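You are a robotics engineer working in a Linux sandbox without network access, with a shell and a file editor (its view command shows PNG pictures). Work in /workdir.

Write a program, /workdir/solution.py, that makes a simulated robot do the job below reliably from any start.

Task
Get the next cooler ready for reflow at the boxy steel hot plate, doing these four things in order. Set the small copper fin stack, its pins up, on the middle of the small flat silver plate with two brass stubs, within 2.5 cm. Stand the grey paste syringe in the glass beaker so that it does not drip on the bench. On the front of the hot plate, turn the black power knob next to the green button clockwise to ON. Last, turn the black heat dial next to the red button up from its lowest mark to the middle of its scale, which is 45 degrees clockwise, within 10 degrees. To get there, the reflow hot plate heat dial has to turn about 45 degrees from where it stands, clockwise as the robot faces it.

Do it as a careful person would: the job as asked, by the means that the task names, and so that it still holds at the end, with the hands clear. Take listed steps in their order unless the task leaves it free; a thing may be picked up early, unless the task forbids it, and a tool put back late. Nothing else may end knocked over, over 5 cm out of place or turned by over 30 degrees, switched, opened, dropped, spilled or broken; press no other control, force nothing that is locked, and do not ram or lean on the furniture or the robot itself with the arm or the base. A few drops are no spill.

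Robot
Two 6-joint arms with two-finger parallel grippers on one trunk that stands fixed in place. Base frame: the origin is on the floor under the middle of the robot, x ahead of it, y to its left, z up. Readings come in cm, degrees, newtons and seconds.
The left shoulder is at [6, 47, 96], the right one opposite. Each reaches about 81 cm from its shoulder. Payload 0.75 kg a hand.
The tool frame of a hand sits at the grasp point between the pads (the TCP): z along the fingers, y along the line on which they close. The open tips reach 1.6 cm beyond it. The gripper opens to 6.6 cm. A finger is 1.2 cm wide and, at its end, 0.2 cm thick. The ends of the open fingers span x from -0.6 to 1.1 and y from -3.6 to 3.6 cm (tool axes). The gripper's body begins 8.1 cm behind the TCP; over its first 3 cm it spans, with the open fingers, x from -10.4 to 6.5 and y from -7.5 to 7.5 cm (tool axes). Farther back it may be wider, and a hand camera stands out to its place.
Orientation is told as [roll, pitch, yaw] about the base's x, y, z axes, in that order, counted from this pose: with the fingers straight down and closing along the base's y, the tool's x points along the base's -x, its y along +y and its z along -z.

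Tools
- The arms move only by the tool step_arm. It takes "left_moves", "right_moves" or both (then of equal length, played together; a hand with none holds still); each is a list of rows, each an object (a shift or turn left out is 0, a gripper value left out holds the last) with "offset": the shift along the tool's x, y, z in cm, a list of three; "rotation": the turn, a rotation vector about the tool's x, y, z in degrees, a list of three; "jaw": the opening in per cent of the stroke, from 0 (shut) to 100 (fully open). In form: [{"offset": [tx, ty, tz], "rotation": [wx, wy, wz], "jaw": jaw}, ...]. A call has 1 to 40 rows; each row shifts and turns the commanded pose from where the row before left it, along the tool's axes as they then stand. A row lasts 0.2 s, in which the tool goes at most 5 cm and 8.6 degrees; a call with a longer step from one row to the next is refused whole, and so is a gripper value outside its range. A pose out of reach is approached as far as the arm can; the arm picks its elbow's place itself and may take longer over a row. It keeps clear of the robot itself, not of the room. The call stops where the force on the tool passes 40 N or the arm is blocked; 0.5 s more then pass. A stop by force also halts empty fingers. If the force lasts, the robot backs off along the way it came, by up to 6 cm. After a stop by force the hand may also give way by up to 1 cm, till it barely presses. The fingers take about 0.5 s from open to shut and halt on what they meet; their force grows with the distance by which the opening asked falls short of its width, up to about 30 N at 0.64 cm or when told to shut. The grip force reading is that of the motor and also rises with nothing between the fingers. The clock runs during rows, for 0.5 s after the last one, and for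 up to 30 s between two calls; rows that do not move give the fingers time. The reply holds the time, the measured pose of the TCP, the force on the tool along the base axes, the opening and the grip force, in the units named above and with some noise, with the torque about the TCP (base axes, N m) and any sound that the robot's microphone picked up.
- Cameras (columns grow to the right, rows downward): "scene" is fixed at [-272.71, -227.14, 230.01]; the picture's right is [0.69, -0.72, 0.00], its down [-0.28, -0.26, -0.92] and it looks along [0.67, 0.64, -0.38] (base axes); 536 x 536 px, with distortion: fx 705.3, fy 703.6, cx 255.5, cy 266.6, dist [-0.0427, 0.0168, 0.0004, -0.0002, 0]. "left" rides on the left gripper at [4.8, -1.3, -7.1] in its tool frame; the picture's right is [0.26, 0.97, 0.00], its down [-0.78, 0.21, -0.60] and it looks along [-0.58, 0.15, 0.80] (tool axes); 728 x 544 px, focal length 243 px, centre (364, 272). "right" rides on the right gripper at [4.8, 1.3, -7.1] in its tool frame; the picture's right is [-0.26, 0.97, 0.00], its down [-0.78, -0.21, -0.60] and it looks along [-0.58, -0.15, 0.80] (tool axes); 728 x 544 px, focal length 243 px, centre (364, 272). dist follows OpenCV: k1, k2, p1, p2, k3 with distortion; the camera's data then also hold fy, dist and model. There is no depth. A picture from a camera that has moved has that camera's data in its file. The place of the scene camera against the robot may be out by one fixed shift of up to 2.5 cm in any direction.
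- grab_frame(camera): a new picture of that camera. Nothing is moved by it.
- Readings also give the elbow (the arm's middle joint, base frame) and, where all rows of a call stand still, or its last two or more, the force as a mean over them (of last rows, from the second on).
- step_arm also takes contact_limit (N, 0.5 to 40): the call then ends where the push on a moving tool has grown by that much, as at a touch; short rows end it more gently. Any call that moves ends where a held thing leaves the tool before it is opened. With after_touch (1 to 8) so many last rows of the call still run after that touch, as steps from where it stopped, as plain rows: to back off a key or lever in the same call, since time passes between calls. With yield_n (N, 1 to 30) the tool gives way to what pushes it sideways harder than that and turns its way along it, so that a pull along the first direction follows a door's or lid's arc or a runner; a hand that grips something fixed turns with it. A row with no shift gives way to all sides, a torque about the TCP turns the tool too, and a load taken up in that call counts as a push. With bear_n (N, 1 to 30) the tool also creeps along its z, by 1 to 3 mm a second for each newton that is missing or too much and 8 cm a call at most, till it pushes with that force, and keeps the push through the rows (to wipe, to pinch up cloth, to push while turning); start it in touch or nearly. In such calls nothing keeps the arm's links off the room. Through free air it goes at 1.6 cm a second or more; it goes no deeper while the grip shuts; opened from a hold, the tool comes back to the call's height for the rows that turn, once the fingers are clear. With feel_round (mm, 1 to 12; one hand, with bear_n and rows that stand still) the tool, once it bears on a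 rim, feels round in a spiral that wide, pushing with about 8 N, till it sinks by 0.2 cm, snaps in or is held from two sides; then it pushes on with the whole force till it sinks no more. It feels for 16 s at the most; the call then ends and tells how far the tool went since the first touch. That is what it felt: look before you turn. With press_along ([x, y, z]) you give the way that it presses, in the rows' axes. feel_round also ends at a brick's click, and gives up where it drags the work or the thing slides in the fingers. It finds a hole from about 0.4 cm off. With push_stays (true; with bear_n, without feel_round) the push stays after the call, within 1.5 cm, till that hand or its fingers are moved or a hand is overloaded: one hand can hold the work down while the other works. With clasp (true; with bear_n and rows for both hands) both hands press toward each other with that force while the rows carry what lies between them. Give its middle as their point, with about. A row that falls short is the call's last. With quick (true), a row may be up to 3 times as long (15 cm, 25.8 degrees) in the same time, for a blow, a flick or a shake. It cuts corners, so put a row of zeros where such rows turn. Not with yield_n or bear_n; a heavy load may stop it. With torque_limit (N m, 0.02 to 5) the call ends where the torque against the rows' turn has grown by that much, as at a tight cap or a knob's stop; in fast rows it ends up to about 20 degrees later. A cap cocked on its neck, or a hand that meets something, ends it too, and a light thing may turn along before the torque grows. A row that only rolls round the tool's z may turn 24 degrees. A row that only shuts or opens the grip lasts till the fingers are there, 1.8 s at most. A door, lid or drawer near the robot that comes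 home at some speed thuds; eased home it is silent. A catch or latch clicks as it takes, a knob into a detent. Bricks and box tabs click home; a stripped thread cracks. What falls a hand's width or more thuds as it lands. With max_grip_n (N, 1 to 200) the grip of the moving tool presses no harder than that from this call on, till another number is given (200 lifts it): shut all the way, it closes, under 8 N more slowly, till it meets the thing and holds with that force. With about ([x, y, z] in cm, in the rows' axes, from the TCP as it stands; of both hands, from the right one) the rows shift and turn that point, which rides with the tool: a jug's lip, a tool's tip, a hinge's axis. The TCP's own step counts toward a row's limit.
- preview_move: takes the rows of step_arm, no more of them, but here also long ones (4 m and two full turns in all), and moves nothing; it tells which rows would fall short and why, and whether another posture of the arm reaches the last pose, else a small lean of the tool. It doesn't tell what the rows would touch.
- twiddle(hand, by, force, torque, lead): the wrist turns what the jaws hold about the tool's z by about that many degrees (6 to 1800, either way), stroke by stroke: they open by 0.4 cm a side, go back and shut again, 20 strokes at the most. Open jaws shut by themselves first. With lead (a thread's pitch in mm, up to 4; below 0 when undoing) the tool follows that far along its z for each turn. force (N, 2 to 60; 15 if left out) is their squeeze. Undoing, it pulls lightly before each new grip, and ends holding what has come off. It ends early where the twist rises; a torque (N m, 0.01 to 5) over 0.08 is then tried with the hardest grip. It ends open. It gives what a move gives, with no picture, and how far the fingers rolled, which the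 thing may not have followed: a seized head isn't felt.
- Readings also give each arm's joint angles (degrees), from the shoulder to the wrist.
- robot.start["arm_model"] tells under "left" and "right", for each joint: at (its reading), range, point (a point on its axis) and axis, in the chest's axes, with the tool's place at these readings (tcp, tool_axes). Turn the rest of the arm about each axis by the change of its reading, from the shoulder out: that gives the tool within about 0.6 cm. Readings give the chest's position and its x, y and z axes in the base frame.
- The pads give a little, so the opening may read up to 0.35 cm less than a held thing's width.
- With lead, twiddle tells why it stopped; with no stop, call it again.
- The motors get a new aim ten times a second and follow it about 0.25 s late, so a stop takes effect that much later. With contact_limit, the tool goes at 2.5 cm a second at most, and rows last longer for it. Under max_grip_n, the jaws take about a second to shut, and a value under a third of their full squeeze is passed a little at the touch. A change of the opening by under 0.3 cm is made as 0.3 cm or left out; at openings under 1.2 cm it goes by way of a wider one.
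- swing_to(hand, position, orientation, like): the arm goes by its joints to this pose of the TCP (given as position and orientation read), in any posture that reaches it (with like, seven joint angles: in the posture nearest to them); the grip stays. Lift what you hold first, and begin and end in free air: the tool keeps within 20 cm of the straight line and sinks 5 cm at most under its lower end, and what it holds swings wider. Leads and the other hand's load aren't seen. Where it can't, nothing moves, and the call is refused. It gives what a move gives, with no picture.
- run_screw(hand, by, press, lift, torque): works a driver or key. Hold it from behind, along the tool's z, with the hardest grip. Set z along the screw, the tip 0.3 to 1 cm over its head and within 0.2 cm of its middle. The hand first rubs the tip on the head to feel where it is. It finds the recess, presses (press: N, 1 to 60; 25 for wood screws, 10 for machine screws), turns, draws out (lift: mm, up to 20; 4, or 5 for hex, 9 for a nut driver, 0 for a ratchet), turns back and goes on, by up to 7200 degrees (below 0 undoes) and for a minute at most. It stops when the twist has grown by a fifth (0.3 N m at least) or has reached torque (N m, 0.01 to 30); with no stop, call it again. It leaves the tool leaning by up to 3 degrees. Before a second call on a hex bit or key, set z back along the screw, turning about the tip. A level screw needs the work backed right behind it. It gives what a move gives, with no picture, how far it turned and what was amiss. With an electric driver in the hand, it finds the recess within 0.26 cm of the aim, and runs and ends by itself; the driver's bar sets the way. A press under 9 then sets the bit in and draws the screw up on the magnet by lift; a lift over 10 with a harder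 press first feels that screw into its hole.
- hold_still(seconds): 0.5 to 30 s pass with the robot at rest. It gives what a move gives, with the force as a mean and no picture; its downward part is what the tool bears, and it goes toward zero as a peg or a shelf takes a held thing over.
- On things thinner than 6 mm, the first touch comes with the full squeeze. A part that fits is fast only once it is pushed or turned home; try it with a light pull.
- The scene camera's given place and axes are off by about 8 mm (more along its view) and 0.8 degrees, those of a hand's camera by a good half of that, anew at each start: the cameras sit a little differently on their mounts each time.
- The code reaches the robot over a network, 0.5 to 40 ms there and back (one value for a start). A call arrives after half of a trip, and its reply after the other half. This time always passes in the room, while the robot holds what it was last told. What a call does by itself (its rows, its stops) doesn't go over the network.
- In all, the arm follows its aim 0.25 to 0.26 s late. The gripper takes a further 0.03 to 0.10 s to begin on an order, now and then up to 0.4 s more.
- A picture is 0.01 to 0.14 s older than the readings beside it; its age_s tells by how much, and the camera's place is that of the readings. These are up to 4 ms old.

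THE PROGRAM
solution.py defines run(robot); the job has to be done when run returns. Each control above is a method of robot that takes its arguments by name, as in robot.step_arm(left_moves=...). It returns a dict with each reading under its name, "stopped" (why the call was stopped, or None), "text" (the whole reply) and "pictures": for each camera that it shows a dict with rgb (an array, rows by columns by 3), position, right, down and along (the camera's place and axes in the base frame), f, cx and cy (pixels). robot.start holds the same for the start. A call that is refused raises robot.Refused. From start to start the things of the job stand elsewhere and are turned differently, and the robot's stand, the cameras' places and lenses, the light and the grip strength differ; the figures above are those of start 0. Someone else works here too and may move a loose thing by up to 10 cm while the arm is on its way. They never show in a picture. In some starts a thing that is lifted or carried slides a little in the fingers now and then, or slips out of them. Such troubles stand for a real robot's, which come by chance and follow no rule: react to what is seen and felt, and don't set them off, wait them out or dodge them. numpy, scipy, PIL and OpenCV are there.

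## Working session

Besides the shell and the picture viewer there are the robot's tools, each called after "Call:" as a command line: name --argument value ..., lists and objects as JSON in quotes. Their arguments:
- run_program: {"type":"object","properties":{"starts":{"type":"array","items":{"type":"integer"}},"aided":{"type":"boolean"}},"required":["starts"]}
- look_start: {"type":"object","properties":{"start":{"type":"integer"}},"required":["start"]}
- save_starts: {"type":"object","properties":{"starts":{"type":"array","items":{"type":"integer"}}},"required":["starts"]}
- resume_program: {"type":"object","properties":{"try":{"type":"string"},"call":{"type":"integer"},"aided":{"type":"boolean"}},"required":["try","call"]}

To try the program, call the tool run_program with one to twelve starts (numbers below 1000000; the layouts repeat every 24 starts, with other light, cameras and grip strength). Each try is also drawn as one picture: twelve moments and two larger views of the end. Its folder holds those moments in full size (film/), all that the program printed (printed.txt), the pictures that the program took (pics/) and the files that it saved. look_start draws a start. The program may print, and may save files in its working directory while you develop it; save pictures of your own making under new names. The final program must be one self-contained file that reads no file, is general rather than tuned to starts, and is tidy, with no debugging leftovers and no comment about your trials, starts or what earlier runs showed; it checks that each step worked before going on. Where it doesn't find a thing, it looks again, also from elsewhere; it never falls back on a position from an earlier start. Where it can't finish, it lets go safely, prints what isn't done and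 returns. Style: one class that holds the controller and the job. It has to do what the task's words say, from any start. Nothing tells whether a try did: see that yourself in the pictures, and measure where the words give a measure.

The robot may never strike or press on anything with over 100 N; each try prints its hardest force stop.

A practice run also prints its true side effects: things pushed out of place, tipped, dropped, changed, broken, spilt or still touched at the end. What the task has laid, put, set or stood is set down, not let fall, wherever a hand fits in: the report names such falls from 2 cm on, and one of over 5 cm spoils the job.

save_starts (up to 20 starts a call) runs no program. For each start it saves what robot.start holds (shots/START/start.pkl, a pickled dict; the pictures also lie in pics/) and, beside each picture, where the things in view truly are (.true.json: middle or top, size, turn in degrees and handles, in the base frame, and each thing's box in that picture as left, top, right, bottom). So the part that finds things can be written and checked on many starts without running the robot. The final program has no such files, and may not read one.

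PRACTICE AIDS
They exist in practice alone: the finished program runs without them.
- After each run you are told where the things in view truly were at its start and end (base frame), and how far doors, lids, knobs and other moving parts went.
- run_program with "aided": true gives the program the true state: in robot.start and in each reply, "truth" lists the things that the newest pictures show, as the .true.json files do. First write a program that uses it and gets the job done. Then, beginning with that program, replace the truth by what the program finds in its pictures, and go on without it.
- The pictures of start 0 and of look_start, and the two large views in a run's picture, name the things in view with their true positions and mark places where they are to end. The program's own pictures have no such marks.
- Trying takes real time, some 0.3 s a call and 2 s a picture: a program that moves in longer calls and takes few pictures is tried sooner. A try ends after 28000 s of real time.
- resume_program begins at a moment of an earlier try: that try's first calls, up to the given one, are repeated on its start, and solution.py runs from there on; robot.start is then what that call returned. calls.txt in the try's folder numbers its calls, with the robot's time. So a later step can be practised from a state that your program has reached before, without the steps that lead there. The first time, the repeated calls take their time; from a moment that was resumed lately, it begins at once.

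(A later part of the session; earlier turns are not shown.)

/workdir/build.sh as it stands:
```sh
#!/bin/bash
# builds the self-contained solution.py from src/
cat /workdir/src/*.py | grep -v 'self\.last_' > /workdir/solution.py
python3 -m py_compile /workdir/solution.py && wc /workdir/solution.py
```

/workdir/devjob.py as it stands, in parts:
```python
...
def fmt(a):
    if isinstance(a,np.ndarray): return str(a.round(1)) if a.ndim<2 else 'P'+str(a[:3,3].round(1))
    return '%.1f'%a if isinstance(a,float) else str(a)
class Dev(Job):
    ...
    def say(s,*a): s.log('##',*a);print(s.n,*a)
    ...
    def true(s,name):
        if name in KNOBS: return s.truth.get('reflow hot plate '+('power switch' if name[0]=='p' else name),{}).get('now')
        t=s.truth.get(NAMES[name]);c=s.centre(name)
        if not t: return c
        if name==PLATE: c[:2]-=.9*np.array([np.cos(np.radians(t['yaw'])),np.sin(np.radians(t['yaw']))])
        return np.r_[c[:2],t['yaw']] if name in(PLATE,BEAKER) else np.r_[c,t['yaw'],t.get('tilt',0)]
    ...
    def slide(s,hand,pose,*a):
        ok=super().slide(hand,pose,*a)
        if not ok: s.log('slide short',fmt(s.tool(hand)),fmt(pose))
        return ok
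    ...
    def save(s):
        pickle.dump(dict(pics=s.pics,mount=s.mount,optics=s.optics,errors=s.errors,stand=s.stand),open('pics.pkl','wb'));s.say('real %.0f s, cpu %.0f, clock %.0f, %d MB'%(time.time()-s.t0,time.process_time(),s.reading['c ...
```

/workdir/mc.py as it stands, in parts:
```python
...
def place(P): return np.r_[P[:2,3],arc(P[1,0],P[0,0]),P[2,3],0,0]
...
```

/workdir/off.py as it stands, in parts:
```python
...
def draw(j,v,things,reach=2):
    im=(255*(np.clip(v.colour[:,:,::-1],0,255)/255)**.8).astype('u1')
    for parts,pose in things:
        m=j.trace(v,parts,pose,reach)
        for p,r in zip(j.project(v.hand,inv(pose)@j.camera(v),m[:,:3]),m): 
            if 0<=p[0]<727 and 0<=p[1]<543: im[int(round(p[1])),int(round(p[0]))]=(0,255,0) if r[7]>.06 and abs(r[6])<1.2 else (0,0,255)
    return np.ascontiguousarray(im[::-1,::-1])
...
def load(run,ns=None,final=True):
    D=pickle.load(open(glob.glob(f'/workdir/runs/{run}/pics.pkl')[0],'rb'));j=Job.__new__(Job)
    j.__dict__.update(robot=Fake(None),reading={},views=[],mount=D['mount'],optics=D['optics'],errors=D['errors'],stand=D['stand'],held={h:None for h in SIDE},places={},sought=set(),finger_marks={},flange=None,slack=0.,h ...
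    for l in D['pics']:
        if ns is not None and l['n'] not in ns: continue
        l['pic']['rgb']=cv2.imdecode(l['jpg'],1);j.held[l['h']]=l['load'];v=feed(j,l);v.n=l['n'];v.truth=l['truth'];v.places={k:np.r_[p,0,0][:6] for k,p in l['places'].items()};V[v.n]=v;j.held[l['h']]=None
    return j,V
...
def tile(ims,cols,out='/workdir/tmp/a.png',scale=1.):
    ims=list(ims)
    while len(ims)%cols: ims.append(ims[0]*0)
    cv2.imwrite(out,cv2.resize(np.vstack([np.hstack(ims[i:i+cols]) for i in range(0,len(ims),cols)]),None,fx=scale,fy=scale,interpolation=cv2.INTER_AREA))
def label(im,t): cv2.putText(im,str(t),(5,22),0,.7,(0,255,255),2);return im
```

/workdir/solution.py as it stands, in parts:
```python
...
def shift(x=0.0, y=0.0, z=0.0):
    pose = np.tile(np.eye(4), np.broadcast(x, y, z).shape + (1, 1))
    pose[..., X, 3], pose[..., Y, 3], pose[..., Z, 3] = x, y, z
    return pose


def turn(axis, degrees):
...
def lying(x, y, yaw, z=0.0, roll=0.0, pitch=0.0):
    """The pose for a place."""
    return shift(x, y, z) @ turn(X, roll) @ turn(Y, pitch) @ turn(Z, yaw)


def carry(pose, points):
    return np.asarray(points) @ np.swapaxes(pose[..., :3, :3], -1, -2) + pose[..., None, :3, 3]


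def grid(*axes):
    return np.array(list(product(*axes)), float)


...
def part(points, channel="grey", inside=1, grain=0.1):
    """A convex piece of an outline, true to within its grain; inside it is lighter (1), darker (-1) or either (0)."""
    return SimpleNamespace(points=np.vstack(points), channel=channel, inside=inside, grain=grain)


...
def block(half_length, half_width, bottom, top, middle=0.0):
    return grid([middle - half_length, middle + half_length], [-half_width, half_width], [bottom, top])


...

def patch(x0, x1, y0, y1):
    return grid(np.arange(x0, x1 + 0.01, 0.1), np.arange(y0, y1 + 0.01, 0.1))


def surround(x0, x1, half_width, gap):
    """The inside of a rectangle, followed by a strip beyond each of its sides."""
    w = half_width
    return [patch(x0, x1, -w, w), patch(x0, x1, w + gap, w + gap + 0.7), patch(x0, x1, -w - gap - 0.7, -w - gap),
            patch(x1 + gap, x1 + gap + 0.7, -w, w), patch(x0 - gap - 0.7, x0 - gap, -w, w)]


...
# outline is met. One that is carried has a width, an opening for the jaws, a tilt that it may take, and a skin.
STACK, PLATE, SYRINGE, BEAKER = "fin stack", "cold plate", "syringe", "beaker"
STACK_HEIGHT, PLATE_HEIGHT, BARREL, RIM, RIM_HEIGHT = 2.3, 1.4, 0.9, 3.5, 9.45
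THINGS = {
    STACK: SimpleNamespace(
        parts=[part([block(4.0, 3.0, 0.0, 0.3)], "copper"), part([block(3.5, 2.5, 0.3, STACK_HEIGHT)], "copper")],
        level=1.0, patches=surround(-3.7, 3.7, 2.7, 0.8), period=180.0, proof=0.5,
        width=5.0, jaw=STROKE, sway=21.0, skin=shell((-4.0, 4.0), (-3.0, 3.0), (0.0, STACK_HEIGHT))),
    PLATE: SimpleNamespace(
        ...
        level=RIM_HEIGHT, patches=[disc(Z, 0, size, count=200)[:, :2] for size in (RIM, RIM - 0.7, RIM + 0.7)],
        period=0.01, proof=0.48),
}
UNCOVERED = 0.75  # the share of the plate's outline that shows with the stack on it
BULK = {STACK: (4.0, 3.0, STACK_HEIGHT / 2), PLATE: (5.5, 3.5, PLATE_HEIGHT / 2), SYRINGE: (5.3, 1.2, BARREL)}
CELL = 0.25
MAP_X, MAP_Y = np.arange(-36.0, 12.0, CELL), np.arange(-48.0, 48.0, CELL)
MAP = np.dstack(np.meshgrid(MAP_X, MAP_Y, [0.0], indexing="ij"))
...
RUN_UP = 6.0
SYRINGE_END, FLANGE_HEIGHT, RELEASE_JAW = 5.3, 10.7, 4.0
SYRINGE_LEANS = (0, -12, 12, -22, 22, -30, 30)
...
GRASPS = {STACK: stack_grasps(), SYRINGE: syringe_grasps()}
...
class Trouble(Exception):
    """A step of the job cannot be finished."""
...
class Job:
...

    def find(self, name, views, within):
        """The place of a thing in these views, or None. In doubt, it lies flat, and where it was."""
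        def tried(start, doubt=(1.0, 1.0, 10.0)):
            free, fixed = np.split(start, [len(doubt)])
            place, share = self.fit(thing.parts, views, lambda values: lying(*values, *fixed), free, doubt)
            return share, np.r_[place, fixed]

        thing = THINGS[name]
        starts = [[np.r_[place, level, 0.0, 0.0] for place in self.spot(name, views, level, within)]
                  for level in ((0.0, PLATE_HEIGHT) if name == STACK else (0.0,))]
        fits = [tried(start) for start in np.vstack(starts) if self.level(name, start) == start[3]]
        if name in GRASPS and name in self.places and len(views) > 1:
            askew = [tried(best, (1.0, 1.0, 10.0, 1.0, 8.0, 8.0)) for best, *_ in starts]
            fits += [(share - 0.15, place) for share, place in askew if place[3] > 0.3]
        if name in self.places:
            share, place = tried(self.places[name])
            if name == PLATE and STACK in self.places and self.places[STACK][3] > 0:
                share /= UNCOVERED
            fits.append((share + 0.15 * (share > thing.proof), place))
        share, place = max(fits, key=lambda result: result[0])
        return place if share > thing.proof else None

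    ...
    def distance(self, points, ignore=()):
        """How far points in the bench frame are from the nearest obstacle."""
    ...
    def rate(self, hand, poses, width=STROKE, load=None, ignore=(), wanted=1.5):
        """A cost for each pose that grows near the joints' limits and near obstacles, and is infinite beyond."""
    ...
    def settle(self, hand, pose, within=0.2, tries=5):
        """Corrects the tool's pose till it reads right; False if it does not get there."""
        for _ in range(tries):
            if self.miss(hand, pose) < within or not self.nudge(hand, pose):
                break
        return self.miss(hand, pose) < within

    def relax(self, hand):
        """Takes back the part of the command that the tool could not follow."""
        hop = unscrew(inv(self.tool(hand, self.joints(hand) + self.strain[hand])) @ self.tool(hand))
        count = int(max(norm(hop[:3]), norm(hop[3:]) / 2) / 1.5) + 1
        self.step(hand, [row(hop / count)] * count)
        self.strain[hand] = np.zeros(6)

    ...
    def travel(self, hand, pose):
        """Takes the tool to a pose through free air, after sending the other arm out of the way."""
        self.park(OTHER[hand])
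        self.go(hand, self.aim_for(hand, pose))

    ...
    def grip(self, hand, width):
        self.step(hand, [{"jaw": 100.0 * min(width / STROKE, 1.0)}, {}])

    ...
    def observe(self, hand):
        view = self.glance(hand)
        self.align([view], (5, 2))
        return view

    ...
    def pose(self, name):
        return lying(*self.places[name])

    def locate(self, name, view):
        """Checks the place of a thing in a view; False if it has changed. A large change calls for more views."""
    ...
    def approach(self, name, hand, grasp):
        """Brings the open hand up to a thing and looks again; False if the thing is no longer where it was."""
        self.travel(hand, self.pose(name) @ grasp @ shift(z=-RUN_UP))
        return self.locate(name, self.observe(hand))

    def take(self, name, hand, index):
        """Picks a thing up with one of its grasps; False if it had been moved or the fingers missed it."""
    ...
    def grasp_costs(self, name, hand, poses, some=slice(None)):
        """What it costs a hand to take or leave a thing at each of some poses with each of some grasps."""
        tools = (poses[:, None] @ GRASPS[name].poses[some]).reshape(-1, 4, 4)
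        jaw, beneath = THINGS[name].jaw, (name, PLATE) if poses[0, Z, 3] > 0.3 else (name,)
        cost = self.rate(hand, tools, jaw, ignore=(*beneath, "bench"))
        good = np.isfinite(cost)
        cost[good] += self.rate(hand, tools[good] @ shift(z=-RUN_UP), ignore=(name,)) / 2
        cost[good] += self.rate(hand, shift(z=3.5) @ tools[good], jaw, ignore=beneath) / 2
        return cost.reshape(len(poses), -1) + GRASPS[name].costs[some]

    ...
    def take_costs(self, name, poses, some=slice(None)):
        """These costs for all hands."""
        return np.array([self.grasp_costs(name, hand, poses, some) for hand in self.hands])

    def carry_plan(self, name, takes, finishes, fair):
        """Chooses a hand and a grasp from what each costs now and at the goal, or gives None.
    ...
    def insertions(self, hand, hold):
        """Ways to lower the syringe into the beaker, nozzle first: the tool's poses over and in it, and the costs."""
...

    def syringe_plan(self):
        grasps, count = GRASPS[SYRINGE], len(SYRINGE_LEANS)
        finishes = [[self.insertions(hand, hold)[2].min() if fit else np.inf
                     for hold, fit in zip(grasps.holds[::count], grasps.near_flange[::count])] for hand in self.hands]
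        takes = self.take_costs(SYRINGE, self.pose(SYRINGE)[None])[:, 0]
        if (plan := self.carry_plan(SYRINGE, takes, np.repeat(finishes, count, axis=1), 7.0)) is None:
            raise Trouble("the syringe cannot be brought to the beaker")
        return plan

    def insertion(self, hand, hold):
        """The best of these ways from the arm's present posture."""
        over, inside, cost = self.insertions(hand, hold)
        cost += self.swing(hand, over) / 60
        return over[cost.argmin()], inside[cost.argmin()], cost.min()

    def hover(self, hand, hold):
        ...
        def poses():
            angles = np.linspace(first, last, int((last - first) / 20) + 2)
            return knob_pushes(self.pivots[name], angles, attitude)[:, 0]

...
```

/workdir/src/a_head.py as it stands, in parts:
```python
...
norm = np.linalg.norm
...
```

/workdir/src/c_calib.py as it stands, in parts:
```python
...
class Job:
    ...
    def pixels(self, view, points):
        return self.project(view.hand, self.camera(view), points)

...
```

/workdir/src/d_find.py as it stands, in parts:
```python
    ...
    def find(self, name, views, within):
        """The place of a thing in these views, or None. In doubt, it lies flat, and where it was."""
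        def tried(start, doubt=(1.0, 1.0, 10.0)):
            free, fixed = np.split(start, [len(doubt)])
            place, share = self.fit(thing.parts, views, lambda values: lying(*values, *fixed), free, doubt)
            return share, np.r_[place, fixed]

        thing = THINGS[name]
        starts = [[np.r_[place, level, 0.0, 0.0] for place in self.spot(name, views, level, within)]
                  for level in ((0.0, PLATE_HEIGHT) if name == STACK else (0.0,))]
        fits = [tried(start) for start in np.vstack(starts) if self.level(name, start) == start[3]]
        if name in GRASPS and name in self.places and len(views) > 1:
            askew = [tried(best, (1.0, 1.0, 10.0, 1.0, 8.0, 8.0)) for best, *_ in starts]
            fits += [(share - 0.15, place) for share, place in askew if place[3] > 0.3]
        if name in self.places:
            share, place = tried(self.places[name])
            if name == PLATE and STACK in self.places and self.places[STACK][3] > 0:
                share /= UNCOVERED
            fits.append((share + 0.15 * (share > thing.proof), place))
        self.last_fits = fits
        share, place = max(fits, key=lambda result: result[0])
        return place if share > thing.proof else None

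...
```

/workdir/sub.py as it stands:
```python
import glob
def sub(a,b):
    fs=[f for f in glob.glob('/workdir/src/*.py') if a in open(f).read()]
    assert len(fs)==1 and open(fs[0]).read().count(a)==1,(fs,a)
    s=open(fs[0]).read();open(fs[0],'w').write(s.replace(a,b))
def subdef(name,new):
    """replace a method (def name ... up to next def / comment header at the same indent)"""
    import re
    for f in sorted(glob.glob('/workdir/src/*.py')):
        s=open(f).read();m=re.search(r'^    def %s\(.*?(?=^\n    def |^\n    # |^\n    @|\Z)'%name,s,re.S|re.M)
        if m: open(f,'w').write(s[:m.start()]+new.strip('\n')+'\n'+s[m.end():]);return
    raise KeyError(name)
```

View /workdir/tmp/a.png

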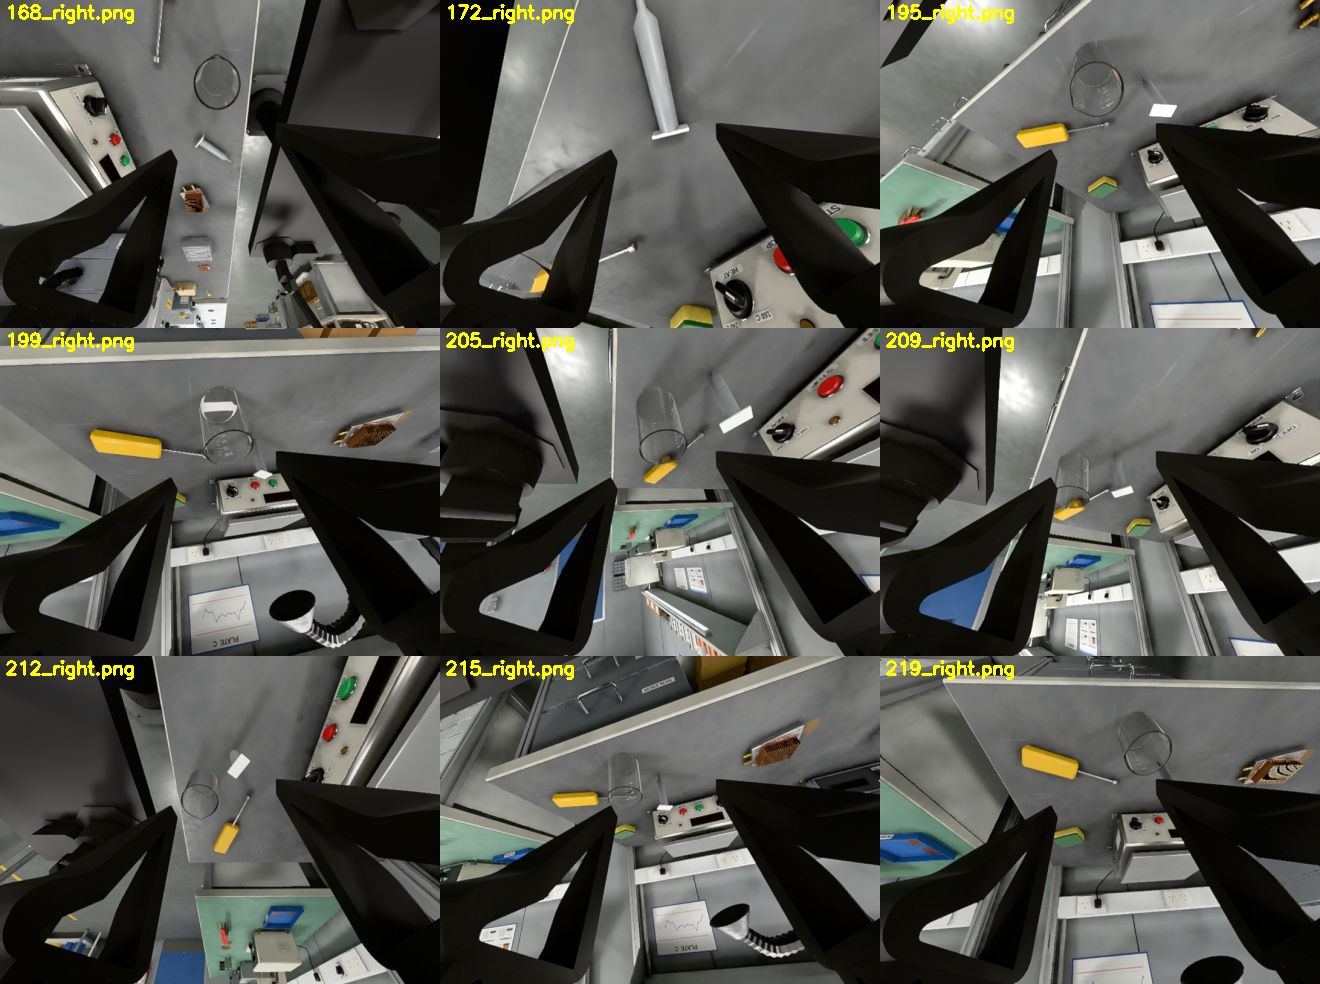

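```bash
cd /workdir && rm -rf tmp/src_v2 && cp -r src tmp/src_v2 && cp solution.py tmp/final_v2.py && cat > tmp/e91.py <<'E'
from sub import *
sub('''STACK, PLATE, SYRINGE, BEAKER = "fin stack", "cold plate", "syringe", "beaker"
STACK_HEIGHT, PLATE_HEIGHT, BARREL, RIM, RIM_HEIGHT = 2.3, 1.4, 0.9, 3.5, 9.45
''','''STACK, PLATE, SYRINGE, BEAKER, FLANGE = "fin stack", "cold plate", "syringe", "beaker", "flange of the upright syringe"
STACK_HEIGHT, PLATE_HEIGHT, BARREL, SYRINGE_END, RIM, RIM_HEIGHT = 2.3, 1.4, 0.9, 5.3, 3.5, 9.45
''')
sub('''        period=0.01, proof=0.48),
}
''','''        period=0.01, proof=0.48),
    FLANGE: SimpleNamespace(
        parts=[part([block(1.5, BARREL, 2 * SYRINGE_END, 2 * SYRINGE_END)])],
        level=2 * SYRINGE_END, patches=surround(-1.2, 1.2, 0.6, 0.7), period=180.0),
}
''')
sub("SYRINGE_END, FLANGE_HEIGHT, RELEASE_JAW = 5.3, 10.7, 4.0","FLANGE_HEIGHT, RELEASE_JAW = 10.7, 4.0")
sub('''def patch(x0, x1, y0, y1):''','''def upright(x, y, azimuth):
    """The place of a syringe that stands on its nozzle, with the side that it is gripped from toward some azimuth."""
    return np.r_[[x, y] - BARREL * turn(Z, azimuth)[:2, X], 90.0, SYRINGE_END, -90.0, 90.0 - azimuth]


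def is_upright(pose):
    return pose[Z, X] < -0.9


def patch(x0, x1, y0, y1):''')
sub('''    def find(self, name, views, within):
        """The place of a thing in these views, or None. In doubt, it lies flat, and where it was."""
''','''    def matches(self, name, views, within):
        """Places of a thing, each with the share of its outline met. In doubt, it lies flat, and where it was."""
''')
sub('''        self.last_fits = fits
''','''        return fits

    def find(self, name, views, within):
        """The place of a thing in these views, or None. A syringe that has fallen may stand on its nozzle."""
        fits = self.matches(name, views, within)
        if name == SYRINGE and name in self.places and len(views) > 1:
            fits += [(share - 0.1, upright(*place[:2], 0.0)) for share, place in self.matches(FLANGE, views, within)]
        self.last_fits = fits
''')
sub("        return place if share > thing.proof else None","        return place if share > THINGS[name].proof else None")
sub('''        self.travel(hand, self.pose(name) @ grasp @ shift(z=-RUN_UP))
        return self.locate(name, self.observe(hand))
''','''        self.travel(hand, self.pose(name) @ grasp @ shift(z=-RUN_UP))
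        view = self.observe(hand)
        return is_upright(self.pose(name)) or self.locate(name, view)
''')
sub('''        cost = self.rate(hand, tools, jaw, ignore=(*beneath, "bench"))
''','''        cost = self.rate(hand, tools, jaw, ignore=(name,) if is_upright(poses[0]) else (*beneath, "bench"))
''')
subdef('syringe_plan','''    def syringe_plan(self):
        grasps, count = GRASPS[SYRINGE], len(SYRINGE_LEANS)
        finishes = [[self.insertions(hand, hold)[2].min() if fit else np.inf
                     for hold, fit in zip(grasps.holds[::count], grasps.near_flange[::count])] for hand in self.hands]
        finishes = np.repeat(finishes, count, axis=1)
        if is_upright(self.pose(SYRINGE)):
            x, y, _ = (self.pose(SYRINGE) @ shift(z=BARREL))[:3, 3]
            places = np.array([upright(x, y, azimuth) for azimuth in range(0, 360, 20)])
            costs = self.take_costs(SYRINGE, lying(*places.T)) + np.minimum(finishes, 10.0)[:, None]
            self.places[SYRINGE] = places[costs.min(axis=(0, 2)).argmin()]
        takes = self.take_costs(SYRINGE, self.pose(SYRINGE)[None])[:, 0]
        if (plan := self.carry_plan(SYRINGE, takes, finishes, 7.0)) is None:
            raise Trouble("the syringe cannot be brought to the beaker")
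        return plan
''')
E
PYTHONPATH=. python3 tmp/e91.py && ./build.sh && awk 'length>120' solution.py; python3 - <<'E'
exec(open('/workdir/solution.py').read())
np.set_printoptions(suppress=True,precision=2)
for a in (0,40,180,250):
    P=lying(*upright(3,4,a));print(a,carry(P,[[5.3,0,.9],[-5.3,0,.9]]).ravel(),P[:3,2],is_upright(P))
E
cat tmp/sol_fault.py; cat off.py
```

```text
 1563  9612 80823 /workdir/solution.py
0 [ 3.   4.   0.   3.   4.  10.6] [1. 0. 0.] True
40 [ 3.   4.   0.   3.   4.  10.6] [0.77 0.64 0.  ] True
180 [ 3.   4.   0.   3.   4.  10.6] [-1.  0.  0.] True
250 [ 3.   4.   0.   3.   4.  10.6] [-0.34 -0.94 -0.  ] True
exec(open('/workdir/devjob.py').read())
class Faulty(Dev):
    def arm(s):
        k=int(os.getcwd().split('start')[-1]) if 'start' in os.getcwd() else 0
        s.faults={STACK:['peek','travel',None][k%3],SYRINGE:['lift','travel','lift','peek'][k%4]};s.say('faults',s.faults)
    def drop(s,hand,when):
        if s.held[hand] is not None and s.faults.get(s.watch)==when:
            s.faults[s.watch]=None;s.say('FAULT',s.watch,when,fmt(s.tool(hand)))
            s.robot.step_arm(**{hand+'_moves':[{'jaw':min(100,(s.width(hand)+1.)/6.6*100)},{}]});s.n+=1;s.step(hand,[{'jaw':0},{},{}])
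    def lift(s,hand,pose):
        super().lift(hand,pose);s.drop(hand,'lift')
    def peek(s,name,hand,*a):
        v=super().peek(name,hand,*a);s.drop(hand,'peek');return v
    def drive(s,hand,path,pace,**k):
        if s.held[hand] is not None and pace==1.6 and s.faults.get(s.watch)=='travel':
            super().drive(hand,[s.joints(hand)*.7+path[0]*.3],pace);s.drop(hand,'travel')
        return super().drive(hand,path,pace,**k)
    def turn_knob(s,*a,**k): pass
def run(robot):
    j=Faulty(robot);j.arm()
    try: j.run()
    finally: j.save()
import sys,pickle,time,glob; sys.path.insert(0,'/workdir')
SRC=''.join(open(f).read() for f in sorted(glob.glob('/workdir/src/*.py')))
exec(SRC)
class Fake:
    def __init__(s,start): s.start=start
    def grab_frame(s,camera): return {'pictures':{camera:s.pic}}
def feed(j,l):
    j.robot.pic=l['pic'];j.reading.update(l['read']);return j.snap(l['h'])
def draw(j,v,things,reach=2):
    im=(255*(np.clip(v.colour[:,:,::-1],0,255)/255)**.8).astype('u1')
    for parts,pose in things:
        m=j.trace(v,parts,pose,reach)
        for p,r in zip(j.project(v.hand,inv(pose)@j.camera(v),m[:,:3]),m): 
            if 0<=p[0]<727 and 0<=p[1]<543: im[int(round(p[1])),int(round(p[0]))]=(0,255,0) if r[7]>.06 and abs(r[6])<1.2 else (0,0,255)
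    return np.ascontiguousarray(im[::-1,::-1])
np.set_printoptions(linewidth=200,suppress=True,precision=2)
NAMES={STACK:'pasted fin stack',PLATE:'dull cold plate',SYRINGE:'paste syringe',BEAKER:'glass beaker'}
def load(run,ns=None,final=True):
    D=pickle.load(open(glob.glob(f'/workdir/runs/{run}/pics.pkl')[0],'rb'));j=Job.__new__(Job)
    j.__dict__.update(robot=Fake(None),reading={},views=[],mount=D['mount'],optics=D['optics'],errors=D['errors'],stand=D['stand'],held={h:None for h in SIDE},places={},sought=set(),finger_marks={},flange=None,slack=0.,hands=list(SIDE),strain={h:np.zeros(6) for h in SIDE},pivots=dict(KNOBS));V={}
    for l in D['pics']:
        if ns is not None and l['n'] not in ns: continue
        l['pic']['rgb']=cv2.imdecode(l['jpg'],1);j.held[l['h']]=l['load'];v=feed(j,l);v.n=l['n'];v.truth=l['truth'];v.places={k:np.r_[p,0,0][:6] for k,p in l['places'].items()};V[v.n]=v;j.held[l['h']]=None
    return j,V
def true(v,name):
    t=v.truth.get(NAMES[name]);k=v.truth.get('reflow hot plate power switch')
    c=np.array(t['centre'])-np.array(k['pivot'])+[0,9.8,4.8]
    if name==PLATE: c[:2]-=.9*np.array([np.cos(np.radians(t['yaw'])),np.sin(np.radians(t['yaw']))])
    return np.r_[c[:2],t['yaw']]
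def tile(ims,cols,out='/workdir/tmp/a.png',scale=1.):
    ims=list(ims)
    while len(ims)%cols: ims.append(ims[0]*0)
    cv2.imwrite(out,cv2.resize(np.vstack([np.hstack(ims[i:i+cols]) for i in range(0,len(ims),cols)]),None,fx=scale,fy=scale,interpolation=cv2.INTER_AREA))
def label(im,t): cv2.putText(im,str(t),(5,22),0,.7,(0,255,255),2);return im
```

```bash
cd /workdir && cat > tmp/sol_up.py <<'E'
exec(open('/workdir/devjob.py').read())
class Faulty(Dev):
    done=False
    def insert(s,hand,hold):
        if s.done: return super().insert(hand,hold)
        s.done=True;rng=np.random.default_rng(int(abs(s.stand[0]*1000)))
        bx,by=s.places[BEAKER][:2]
        x,y,az=grid(np.arange(-24,-7,3),by+np.arange(-9,16,3),np.arange(-120,121,30)).T
        poses=lying(x,y,az,0.3)@turn(Y,90)@turn(X,180.)@shift(-SYRINGE_END)@hold
        cost=s.rate(hand,poses)+s.rate(hand,poses@shift(z=-RUN_UP))+np.where(s.distance(np.c_[x,y,0*x+1],('bench',))>2,0,np.inf)+np.hypot(x-bx,y-by)/10
        pose=poses[np.argmin(cost+rng.random(len(cost))*2)]
        s.travel(hand,shift(z=3)@pose);s.slide(hand,pose);s.settle(hand,pose,.1);s.relax(hand)
        held=s.held[hand];s.held[hand]=None
        for w in (2.3,3.,4.): s.grip(hand,w)
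        s.say('FAULT stood',fmt(s.true(SYRINGE)));s.held[hand]=held
        raise Slip
    def set_stack(s): pass
    def turn_knob(s,*a,**k): pass
def run(robot):
    j=Faulty(robot)
    try: j.run()
    finally: j.save()
E
cp tmp/sol_up.py solution.py
cat > tmp/t60.py <<'E'
from off import *
res=[]
for run in ['029_start76','029_start77','029_start82','029_start90','029_start94','029_start95','025_start24','025_start52','024_start27','024_start39']:
    j,V=load(run);vs=[v for v in V.values() if SYRINGE in v.places or v.n<46]
    j.places={}
    top=[]
    for a,b in zip(vs,vs[1:]):
        top.append((round(float(max(x[0] for x in j.matches(FLANGE,[a,b],np.inf))),2),a.n))
    print(run,len(top),sorted(top)[-4:])
E
PYTHONPATH=. python3 tmp/t60.py
```

```text
Traceback (most recent call last):
  File "/workdir/tmp/t60.py", line 1, in <module>
    from off import *
  File "/workdir/off.py", line 3, in <module>
    exec(SRC)
    ~~~~^^^^^
  File "<string>", line 12, in <module>
ModuleNotFoundError: No module named 'cv2'
```

Call:
run_program --starts '[26,29,31,38]' --aided true

```text
start 26: the program ran to its end; ended at 364 s after 161 calls; force stops 1, the hardest at 40 N; side effects: none; picture: runs/032_start26/film.png
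truly, at the start (base frame, cm): pasted fin stack middle [47.8, -26.6, 86.1], turned -170.0 degrees; dull cold plate middle [43.2, 5.5, 85.7], turned -73.0 degrees; paste syringe middle [35.6, -12.7, 85.9], turned 141.0 degrees; glass beaker middle [35.0, -29.7, 89.7], turned 90.0 degrees; reflow hot plate power switch middle [56.8, -5.2, 89.8], turned to 0.0 degrees (shut 0.0, open 90.0); reflow hot plate heat dial middle [56.8, -25.8, 91.0], turned to 0.0 degrees (shut 0.0, open 90.0); contact thermometer middle [42.5, -42.1, 86.2], turned 70.0 degrees; reflow hot plate stop button middle [57.3, -18.4, 89.8], slid to -0.0 (shut 0.0, open 0.4); reflow hot plate start button middle [57.3, -12.8, 89.8], slid to -0.0 (shut 0.0, open 0.4)
truly, at the end (base frame, cm): pasted fin stack middle [47.8, -26.6, 86.1], turned -170.0 degrees; dull cold plate middle [43.2, 5.5, 85.7], turned -73.0 degrees; paste syringe middle [49.1, -37.4, 86.7], turned -21.0 degrees; glass beaker middle [35.0, -29.7, 89.7], turned 90.0 degrees; reflow hot plate power switch middle [56.8, -5.2, 89.8], turned to 0.0 degrees (shut 0.0, open 90.0); reflow hot plate heat dial middle [56.8, -25.8, 91.0], turned to 0.0 degrees (shut 0.0, open 90.0); contact thermometer middle [43.0, -42.0, 86.2], turned 71.0 degrees; new filter cartridge middle [45.0, 42.0, 87.0], turned -87.0 degrees; fume extractor filter door middle [63.2, 39.5, 100.6], turned to 0.0 degrees (shut 0.0, open 110.0); unbrazed chamber middle [44.1, 68.5, 85.2], turned -85.0 degrees; fume extractor power switch middle [62.8, 46.0, 91.0], turned to 0.0 degrees (shut 0.0, open 90.0)
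truly, parts that move: reflow hot plate power switch turns from 0 (shut) to 90 (open) degrees: 0 at the start, 0 to 0 on the way, 0 at the end; reflow hot plate heat dial turns from 0 (shut) to 90 (open) degrees: 0 at the start, 0 to 0 on the way, 0 at the end; reflow hot plate stop button slides from 0 (shut) to 4 (open) mm: -0 at the start, -0 to -0 on the way, -0 at the end; reflow hot plate start button slides from 0 (shut) to 4 (open) mm: -0 at the start, -0 to -0 on the way, -0 at the end; fume extractor filter door turns from 0 (shut) to 110 (open) degrees: 0 at the start, 0 to 0 on the way, 0 at the end; fume extractor power switch turns from 0 (shut) to 90 (open) degrees: 0 at the start, 0 to 0 on the way, 0 at the end; soldering bench solder drawer slides from 0 (shut) to 384 (open) mm: 0 at the start, 0 to 0 on the way, 0 at the end; fume extractor fan turns from 0 (shut) to 360 (open) degrees: 0 at the start, 0 to 0 on the way, 0 at the end
46 find syringe 14 None true [-22.3   2.3   0.9 141.    0. ] 0.59
61 plan syringe right 84 None 2.8
75 route 3 short 2.2
76 in-hand jump syringe [-0.1  0.1 -0. ] [-0.1 -0.   0.8] z 17.8
83 moved syringe [-11.6 -19.9   5.4] [-12.1 -23.1   2. ] hand P[-12.5 -21.1   9.1]
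85 FAULT stood [-12.1 -24.2   2.  -14.   91. ]
85 SLIP syringe P[-12.5 -21.1   9. ]
The syringe has slipped from the right hand.
91 fell to [-12.1 -26.3   1.9 -14.   91. ]
97 flange None 0.05 true [-12.  -26.7   1.8 -18.   90. ]
103 flange None 0.08 true [-12.  -26.7   1.8 -18.   90. ]
109 plan syringe right 84 None 2.8
At 256 s a move was stopped in row 2 (right hand): the force on the tool passed its limit at 40 N (the readings are from after the stop); the commanded pose is now the measured one.
119 STOP stopped in row 2 (right hand): the force on the to P[-15.6 -25.2   4.1]
127 plan syringe right 28 None 3.8
130 find syringe 1 None true [ -9.8 -24.1   1.8 -20.   90. ] 0.60
136 find syringe 2 None true [ -8.8 -22.5   1.7 -21.   90. ] 0.56
139 find syringe 3 None true [ -8.8 -22.4   1.7 -21.   90. ] 0.52
149 find syringe 3 None true [ -8.8 -22.4   1.7 -21.   90. ] 0.57
149 find syringe 6 None true [ -8.8 -22.4   1.7 -21.   90. ] 0.37
160 find syringe 3 None true [ -8.8 -22.4   1.7 -21.   90. ] 0.62
160 find syringe 9 None true [ -8.8 -22.4   1.7 -21.   90. ] 0.55
Stopped: the syringe cannot be found. Not done: stand the syringe in the beaker; turn the power on; turn the heat dial to the middle of its scale.
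161 real 449 s, cpu 160, clock 364, 296 MB

start 29: the program ran to its end; ended at 329 s after 131 calls; force stops 0; side effects: none; picture: runs/032_start29/film.png
truly, at the start (base frame, cm): pasted fin stack middle [47.8, -6.9, 86.1], turned 97.0 degrees; dull cold plate middle [48.7, 16.9, 85.7], turned 161.0 degrees; paste syringe middle [34.7, 4.1, 85.9], turned -118.0 degrees; glass beaker middle [33.9, -8.7, 89.7], turned -59.0 degrees; reflow hot plate power switch middle [56.8, 4.8, 89.8], turned to 0.0 degrees (shut 0.0, open 90.0); reflow hot plate heat dial middle [56.8, -15.8, 91.0], turned to 0.0 degrees (shut 0.0, open 90.0); reflow hot plate stop button middle [57.3, -8.4, 89.8], slid to -0.0 (shut 0.0, open 0.4); reflow hot plate start button middle [57.3, -2.8, 89.8], slid to -0.0 (shut 0.0, open 0.4); contact thermometer middle [50.8, -28.6, 86.2], turned 70.0 degrees
truly, at the end (base frame, cm): pasted fin stack middle [47.8, -6.9, 86.1], turned 97.0 degrees; dull cold plate middle [48.7, 16.9, 85.7], turned 161.0 degrees; paste syringe middle [33.8, -3.1, 90.3], turned 180.0 degrees; glass beaker middle [33.9, -8.7, 89.7], turned -59.0 degrees; reflow hot plate power switch middle [56.8, 4.8, 89.8], turned to 0.0 degrees (shut 0.0, open 90.0); reflow hot plate heat dial middle [56.8, -15.8, 91.0], turned to 0.0 degrees (shut 0.0, open 90.0); new filter cartridge middle [45.0, 52.0, 87.0], turned -87.0 degrees; fume extractor filter door middle [63.2, 49.5, 100.6], turned to 0.0 degrees (shut 0.0, open 110.0); contact thermometer middle [50.8, -28.6, 86.2], turned 70.0 degrees; fume extractor power switch middle [62.8, 56.0, 91.0], turned to 0.0 degrees (shut 0.0, open 90.0)
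truly, parts that move: reflow hot plate power switch turns from 0 (shut) to 90 (open) degrees: 0 at the start, 0 to 0 on the way, 0 at the end; reflow hot plate heat dial turns from 0 (shut) to 90 (open) degrees: 0 at the start, 0 to 0 on the way, 0 at the end; reflow hot plate stop button slides from 0 (shut) to 4 (open) mm: -0 at the start, -0 to -0 on the way, -0 at the end; reflow hot plate start button slides from 0 (shut) to 4 (open) mm: -0 at the start, -0 to -0 on the way, -0 at the end; fume extractor filter door turns from 0 (shut) to 110 (open) degrees: 0 at the start, 0 to 0 on the way, 0 at the end; fume extractor power switch turns from 0 (shut) to 90 (open) degrees: 0 at the start, 0 to 0 on the way, 0 at the end; soldering bench solder drawer slides from 0 (shut) to 384 (open) mm: 0 at the start, 0 to 0 on the way, 0 at the end; fume extractor fan turns from 0 (shut) to 360 (open) degrees: 0 at the start, 0 to 0 on the way, 0 at the end
50 plan syringe left 84 None 2.8
75 FAULT stood [-24.1   1.9   5.3 180.   90. ]
75 SLIP syringe P[-24.    2.8   9.2]
The syringe has slipped from the left hand.
81 fell to [-24.1   1.9   5.3 180.   90. ]
89 flange None 0.04 true [-24.1   1.9   5.3 180.   90. ]
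96 flange None 0.07 true [-24.1   1.9   5.3 180.   90. ]
104 find syringe 2 None true [-24.1   1.9   5.3 180.   90. ] 0.53
108 find syringe 3 None true [-24.1   1.9   5.3 180.   90. ] 0.54
119 find syringe 3 None true [-24.1   1.9   5.3 180.   90. ] 0.41
119 find syringe 6 None true [-24.1   1.9   5.3 180.   90. ] 0.56
130 find syringe 3 None true [-24.1   1.9   5.3 180.   90. ] 0.46
130 find syringe 9 None true [-24.1   1.9   5.3 180.   90. ] 0.49
Stopped: the syringe cannot be found. Not done: stand the syringe in the beaker; turn the power on; turn the heat dial to the middle of its scale.
131 real 383 s, cpu 121, clock 329, 257 MB

start 31: the program ran to its end; ended at 280 s after 145 calls; force stops 0; side effects: none; picture: runs/032_start31/film.png
truly, at the start (base frame, cm): pasted fin stack middle [50.0, -5.1, 86.1], turned 11.0 degrees; dull cold plate middle [53.2, 6.7, 85.7], turned -6.0 degrees; paste syringe middle [42.9, 5.1, 85.9], turned 93.0 degrees; glass beaker middle [36.9, -17.6, 89.7], turned -88.0 degrees; reflow hot plate power switch middle [61.8, 9.8, 89.8], turned to 0.0 degrees (shut 0.0, open 90.0); reflow hot plate heat dial middle [61.8, -10.8, 91.0], turned to 0.0 degrees (shut 0.0, open 90.0); contact thermometer middle [47.5, -31.6, 86.2], turned 70.0 degrees; reflow hot plate stop button middle [62.3, -3.4, 89.8], slid to -0.0 (shut 0.0, open 0.4); reflow hot plate start button middle [62.3, 2.2, 89.8], slid to -0.0 (shut 0.0, open 0.4)
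truly, at the end (base frame, cm): pasted fin stack middle [50.0, -5.1, 86.1], turned 11.0 degrees; dull cold plate middle [53.2, 6.7, 85.7], turned -6.0 degrees; paste syringe middle [37.3, -17.9, 90.7], turned -140.0 degrees; glass beaker middle [36.9, -17.6, 89.7], turned -89.0 degrees; reflow hot plate power switch middle [61.8, 9.8, 89.8], turned to 0.0 degrees (shut 0.0, open 90.0); reflow hot plate heat dial middle [61.8, -10.8, 91.0], turned to 0.0 degrees (shut 0.0, open 90.0); contact thermometer middle [47.5, -31.6, 86.2], turned 70.0 degrees; new filter cartridge middle [50.0, 57.0, 87.0], turned -87.0 degrees; fume extractor filter door middle [68.2, 54.5, 100.6], turned to 0.0 degrees (shut 0.0, open 110.0)
truly, parts that move: reflow hot plate power switch turns from 0 (shut) to 90 (open) degrees: 0 at the start, 0 to 0 on the way, 0 at the end; reflow hot plate heat dial turns from 0 (shut) to 90 (open) degrees: 0 at the start, 0 to 0 on the way, 0 at the end; reflow hot plate stop button slides from 0 (shut) to 4 (open) mm: -0 at the start, -0 to -0 on the way, -0 at the end; reflow hot plate start button slides from 0 (shut) to 4 (open) mm: -0 at the start, -0 to -0 on the way, -0 at the end; fume extractor filter door turns from 0 (shut) to 110 (open) degrees: 0 at the start, 0 to 0 on the way, 0 at the end; soldering bench solder drawer slides from 0 (shut) to 384 (open) mm: 0 at the start, 0 to 0 on the way, 0 at the end
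50 plan syringe right 85 None 3.3
78 FAULT stood [-24.  -23.9   5.3  87.   90. ]
78 SLIP syringe P[-23.9 -25.    9.1]
The syringe has slipped from the right hand.
84 fell to [-24.  -23.9   5.3  87.   90. ]
90 flange None 0.05 true [-24.  -23.9   5.3  87.   90. ]
96 flange None 0.05 true [-24.  -23.9   5.3  87.   90. ]
102 find syringe 2 [-25.1 -24.   90.    5.3 -90.   90. ] true [-24.  -23.9   5.3  87.   90. ] 0.66
102 plan syringe right 84 None 2.8
144 flange [-24.6 -17.9  10.7] 0.46 true [ -25.6  -17.9    5.7 -140.    90. ]
145 real 331 s, cpu 99, clock 280, 290 MB

start 38: the program ran to its end; ended at 299 s after 145 calls; force stops 0; side effects: none; picture: runs/032_start38/film.png
truly, at the start (base frame, cm): pasted fin stack middle [51.8, -12.9, 86.1], turned -69.0 degrees; dull cold plate middle [40.1, 13.7, 85.7], turned -130.0 degrees; paste syringe middle [36.5, -1.1, 85.9], turned -57.0 degrees; glass beaker middle [35.3, -15.7, 89.7], turned -156.0 degrees; reflow hot plate power switch middle [56.8, 4.8, 89.8], turned to 0.0 degrees (shut 0.0, open 90.0); reflow hot plate heat dial middle [56.8, -15.8, 91.0], turned to 0.0 degrees (shut 0.0, open 90.0); reflow hot plate start button middle [57.4, -2.7, 89.8], slid to -0.0 (shut 0.0, open 0.4); contact thermometer middle [42.5, -33.5, 86.2], turned 70.0 degrees; reflow hot plate stop button middle [57.4, -8.4, 89.8], slid to -0.0 (shut 0.0, open 0.4)
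truly, at the end (base frame, cm): pasted fin stack middle [51.8, -12.9, 86.1], turned -69.0 degrees; dull cold plate middle [40.1, 13.7, 85.7], turned -130.0 degrees; paste syringe middle [35.3, -16.0, 90.7], turned -119.0 degrees; glass beaker middle [35.3, -15.7, 89.7], turned -156.0 degrees; reflow hot plate power switch middle [56.8, 4.8, 89.8], turned to 0.0 degrees (shut 0.0, open 90.0); reflow hot plate heat dial middle [56.8, -15.8, 91.0], turned to 0.0 degrees (shut 0.0, open 90.0); new filter cartridge middle [45.0, 52.0, 87.0], turned -87.0 degrees; contact thermometer middle [42.5, -33.5, 86.2], turned 70.0 degrees; fume extractor filter door middle [63.2, 49.5, 100.6], turned to 0.0 degrees (shut 0.0, open 110.0); fume extractor power switch middle [62.8, 56.0, 91.0], turned to 0.0 degrees (shut 0.0, open 90.0)
truly, parts that move: reflow hot plate power switch turns from 0 (shut) to 90 (open) degrees: 0 at the start, 0 to 0 on the way, 0 at the end; reflow hot plate heat dial turns from 0 (shut) to 90 (open) degrees: 0 at the start, 0 to 0 on the way, 0 at the end; reflow hot plate start button slides from 0 (shut) to 4 (open) mm: -0 at the start, -0 to -0 on the way, -0 at the end; reflow hot plate stop button slides from 0 (shut) to 4 (open) mm: -0 at the start, -0 to -0 on the way, -0 at the end; fume extractor filter door turns from 0 (shut) to 110 (open) degrees: 0 at the start, 0 to 0 on the way, 0 at the end; fume extractor power switch turns from 0 (shut) to 90 (open) degrees: 0 at the start, 0 to 0 on the way, 0 at the end; soldering bench solder drawer slides from 0 (shut) to 384 (open) mm: 0 at the start, 0 to 0 on the way, 0 at the end
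50 plan syringe right 86 None 3.3
76 FAULT stood [-21.1 -17.    5.3   2.   90. ]
76 SLIP syringe P[-20.9 -17.8   9.3]
The syringe has slipped from the right hand.
82 fell to [-21.1 -17.    5.3   2.   90. ]
89 flange None 0.02 true [-21.1 -17.    5.3   2.   90. ]
96 flange None 0.09 true [-21.1 -17.    5.3   2.   90. ]
102 find syringe 2 [-22.4 -17.   90.    5.3 -90.   90. ] true [-21.1 -17.    5.3   2.   90. ] 0.72
102 plan syringe right 84 None 2.8
144 flange [-21.8 -10.7  10.7] 0.55 true [ -22.6  -11.     5.7 -119.    90. ]
145 real 348 s, cpu 108, clock 299, 288 MB
```

```bash
cd /workdir && cat > tmp/t61.py <<'E'
import sys;sys.path.insert(0,'/workdir')
from off import *
ims=[]
for run,ns in (('032_start29',(101,104,108)),('032_start31',(99,102)),('032_start38',(99,102))):
    j,V=load(run,range(97,109));vs=list(V.values());print(run,list(V))
    j.places={}
    t=true(vs[0],SYRINGE)
    fits=j.matches(FLANGE,vs,np.inf);print('true',t,[(round(float(s),2),p[:3]) for s,p in fits[:3]])
    for v in vs:
        p,s=j.fit(THINGS[FLANGE].parts,[v],lambda a:lying(*a),max(fits,key=lambda f:f[0])[1][:3] if run!='032_start29' else np.r_[t[:2],t[2]+90],(1,1,10));print(v.n,p,round(s,2))
        im=draw(j,v,[(THINGS[FLANGE].parts,lying(*p))])[::-1,::-1];c=j.pixels(v,[[*t[:2],10.6]])[0].astype(int)
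        im=cv2.copyMakeBorder(im,60,60,60,60,0)[c[1]+15:c[1]+105,c[0]+15:c[0]+105]
        if im.shape[:2]==(90,90): ims.append(label(cv2.resize(im,None,fx=3,fy=3,interpolation=0),v.n))
tile(ims,4)
E
python3 tmp/t61.py; sed -i '1i import sys;sys.path.insert(0,"/workdir")' tmp/t60.py; python3 tmp/t60.py
```

```text
032_start29 [100, 104, 108]
true [-24.1   1.9 180. ] [(0.66, array([-24.42,   1.97,  -0.28])), (0.26, array([-24.29,   1.92, 135.33])), (0.28, array([-24.47,   1.91,  49.94]))]
100 [-24.99   1.55 276.47] 0.65
104 [-24.99   2.36 269.17] 0.4
108 [-23.24   1.63 273.27] 0.4
032_start31 [99, 102, 105]
true [-24.  -23.9  87. ] [(0.63, array([-24.29, -24.03,  -2.3 ])), (0.63, array([-24.31, -24.03, 175.74])), (0.12, array([ -9.55, -13.18, 116.57]))]
99 [-24.28 -24.02  -2.99] 0.81
102 [-24.51 -23.96  -1.17] 0.7
105 [-25.14 -24.38  -7.61] 0.46
032_start38 [99, 102, 105]
true [-21.1 -17.    2. ] [(0.56, array([-21.45, -17.  , 181.74])), (0.25, array([-19.9 ,  -1.36,  64.23])), (0.61, array([-10.14,  -6.51,  84.96]))]
99 [-10.01  -5.85  92.45] 0.5
102 [-10.35  -6.1   92.96] 0.45
105 [-10.14  -6.51  84.96] 0.0
029_start76 22 [(0.57, 70), (0.6, 73), (0.63, 100), (0.68, 33)]
029_start77 20 [(0.59, 27), (0.59, 39), (0.6, 53), (0.64, 60)]
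029_start82 17 [(0.59, 5), (0.69, 8), (0.72, 49), (0.72, 66)]
029_start90 20 [(0.57, 20), (0.57, 30), (0.57, 49), (0.59, 27)]
029_start94 21 [(0.61, 49), (0.62, 69), (0.65, 76), (0.65, 92)]
029_start95 24 [(0.65, 154), (0.72, 30), (0.75, 118), (0.75, 131)]
025_start24 28 [(0.75, 86), (0.81, 5), (0.9, 154), (0.9, 198)]
025_start52 22 [(0.63, 97), (0.67, 142), (0.68, 33), (0.7, 138)]
024_start27 30 [(0.6, 24), (0.62, 104), (0.69, 118), (0.81, 159)]
024_start39 32 [(0.71, 137), (0.75, 42), (0.78, 17), (0.8, 195)]
```

View /workdir/tmp/a.png

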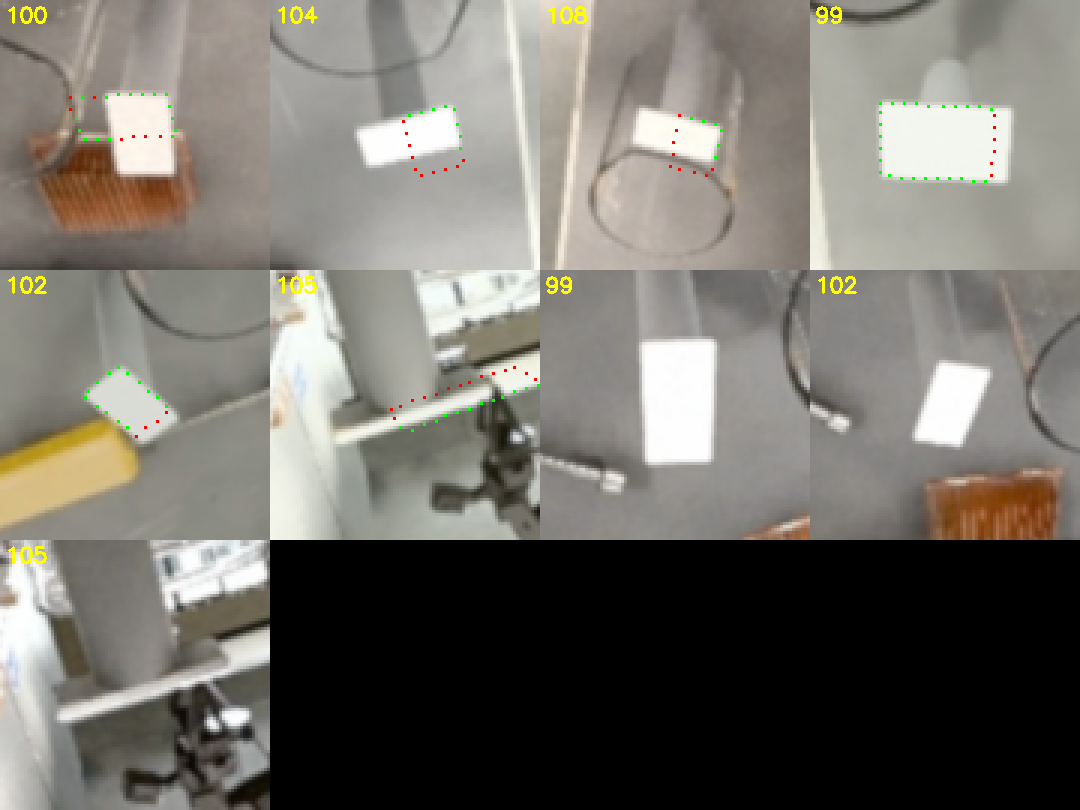

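```bash
cd /workdir && cat > tmp/t62.py <<'E'
import sys;sys.path.insert(0,'/workdir')
from off import *
from itertools import combinations
data=[]
for run,ns in (('032_start29',range(84,131)),('032_start31',range(86,103)),('032_start38',range(85,103))):
    j,V=load(run,ns);j.places={};data.append((run,j,list(V.values())))
for L,W,H in ((1.75,.9,10.6),(1.7,.9,10.6),(1.8,.9,10.6),(1.75,.9,10.4),(1.75,.95,10.6),(1.75,.85,10.6)):
    THINGS[FLANGE].parts=[part([block(L,W,10.6,10.6)])] if H==10.6 else [part([block(L,W,H,10.6)])]
    THINGS[FLANGE].patches=surround(-1.45,1.45,.6,.7)
    out=[]
    for run,j,vs in data:
        t=true(vs[0],SYRINGE)
        for a in zip(vs,vs[1:]):
            fits=j.matches(FLANGE,list(a),np.inf);good=[s for s,p in fits if norm(p[:2]-t[:2])<.7]
            out.append(max(good,default=0))
    print(L,W,H,np.array(out),np.mean(out).round(3))
E
python3 tmp/t62.py
```

```text
1.75 0.9 10.6 [0.79 0.72 0.86 0.8  0.91 0.83 0.65 0.   0.45 0.61 0.57 0.55 1.   0.86 1.   0.86 1.   0.88 0.85 1.   1.   1.  ] 0.781
1.7 0.9 10.6 [0.8  0.75 0.83 0.71 0.86 0.83 0.65 0.   0.45 0.6  0.57 0.45 0.94 0.84 0.96 0.86 0.92 0.88 0.84 0.93 0.94 1.  ] 0.755
1.8 0.9 10.6 [0.81 0.74 0.84 0.79 0.87 0.83 0.85 0.   0.6  0.57 0.58 0.55 0.9  0.86 0.98 0.87 0.95 0.89 0.85 1.   1.   1.  ] 0.787
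1.75 0.9 10.4 [0.99 0.97 1.   1.   1.   1.   1.   0.   0.6  0.75 0.71 0.8  1.   0.98 1.   1.   1.   0.98 0.98 1.   1.   1.  ] 0.898
1.75 0.95 10.6 [0.81 0.75 0.88 0.81 1.   0.88 0.9  0.   0.45 0.67 0.61 0.6  1.   0.9  1.   0.93 1.   0.9  0.85 1.   1.   1.  ] 0.816
1.75 0.85 10.6 [0.79 0.76 0.79 0.68 0.82 0.71 0.65 0.   0.4  0.57 0.57 0.45 0.94 0.76 0.8  0.77 0.94 0.88 0.67 0.78 0.98 1.  ] 0.714
```

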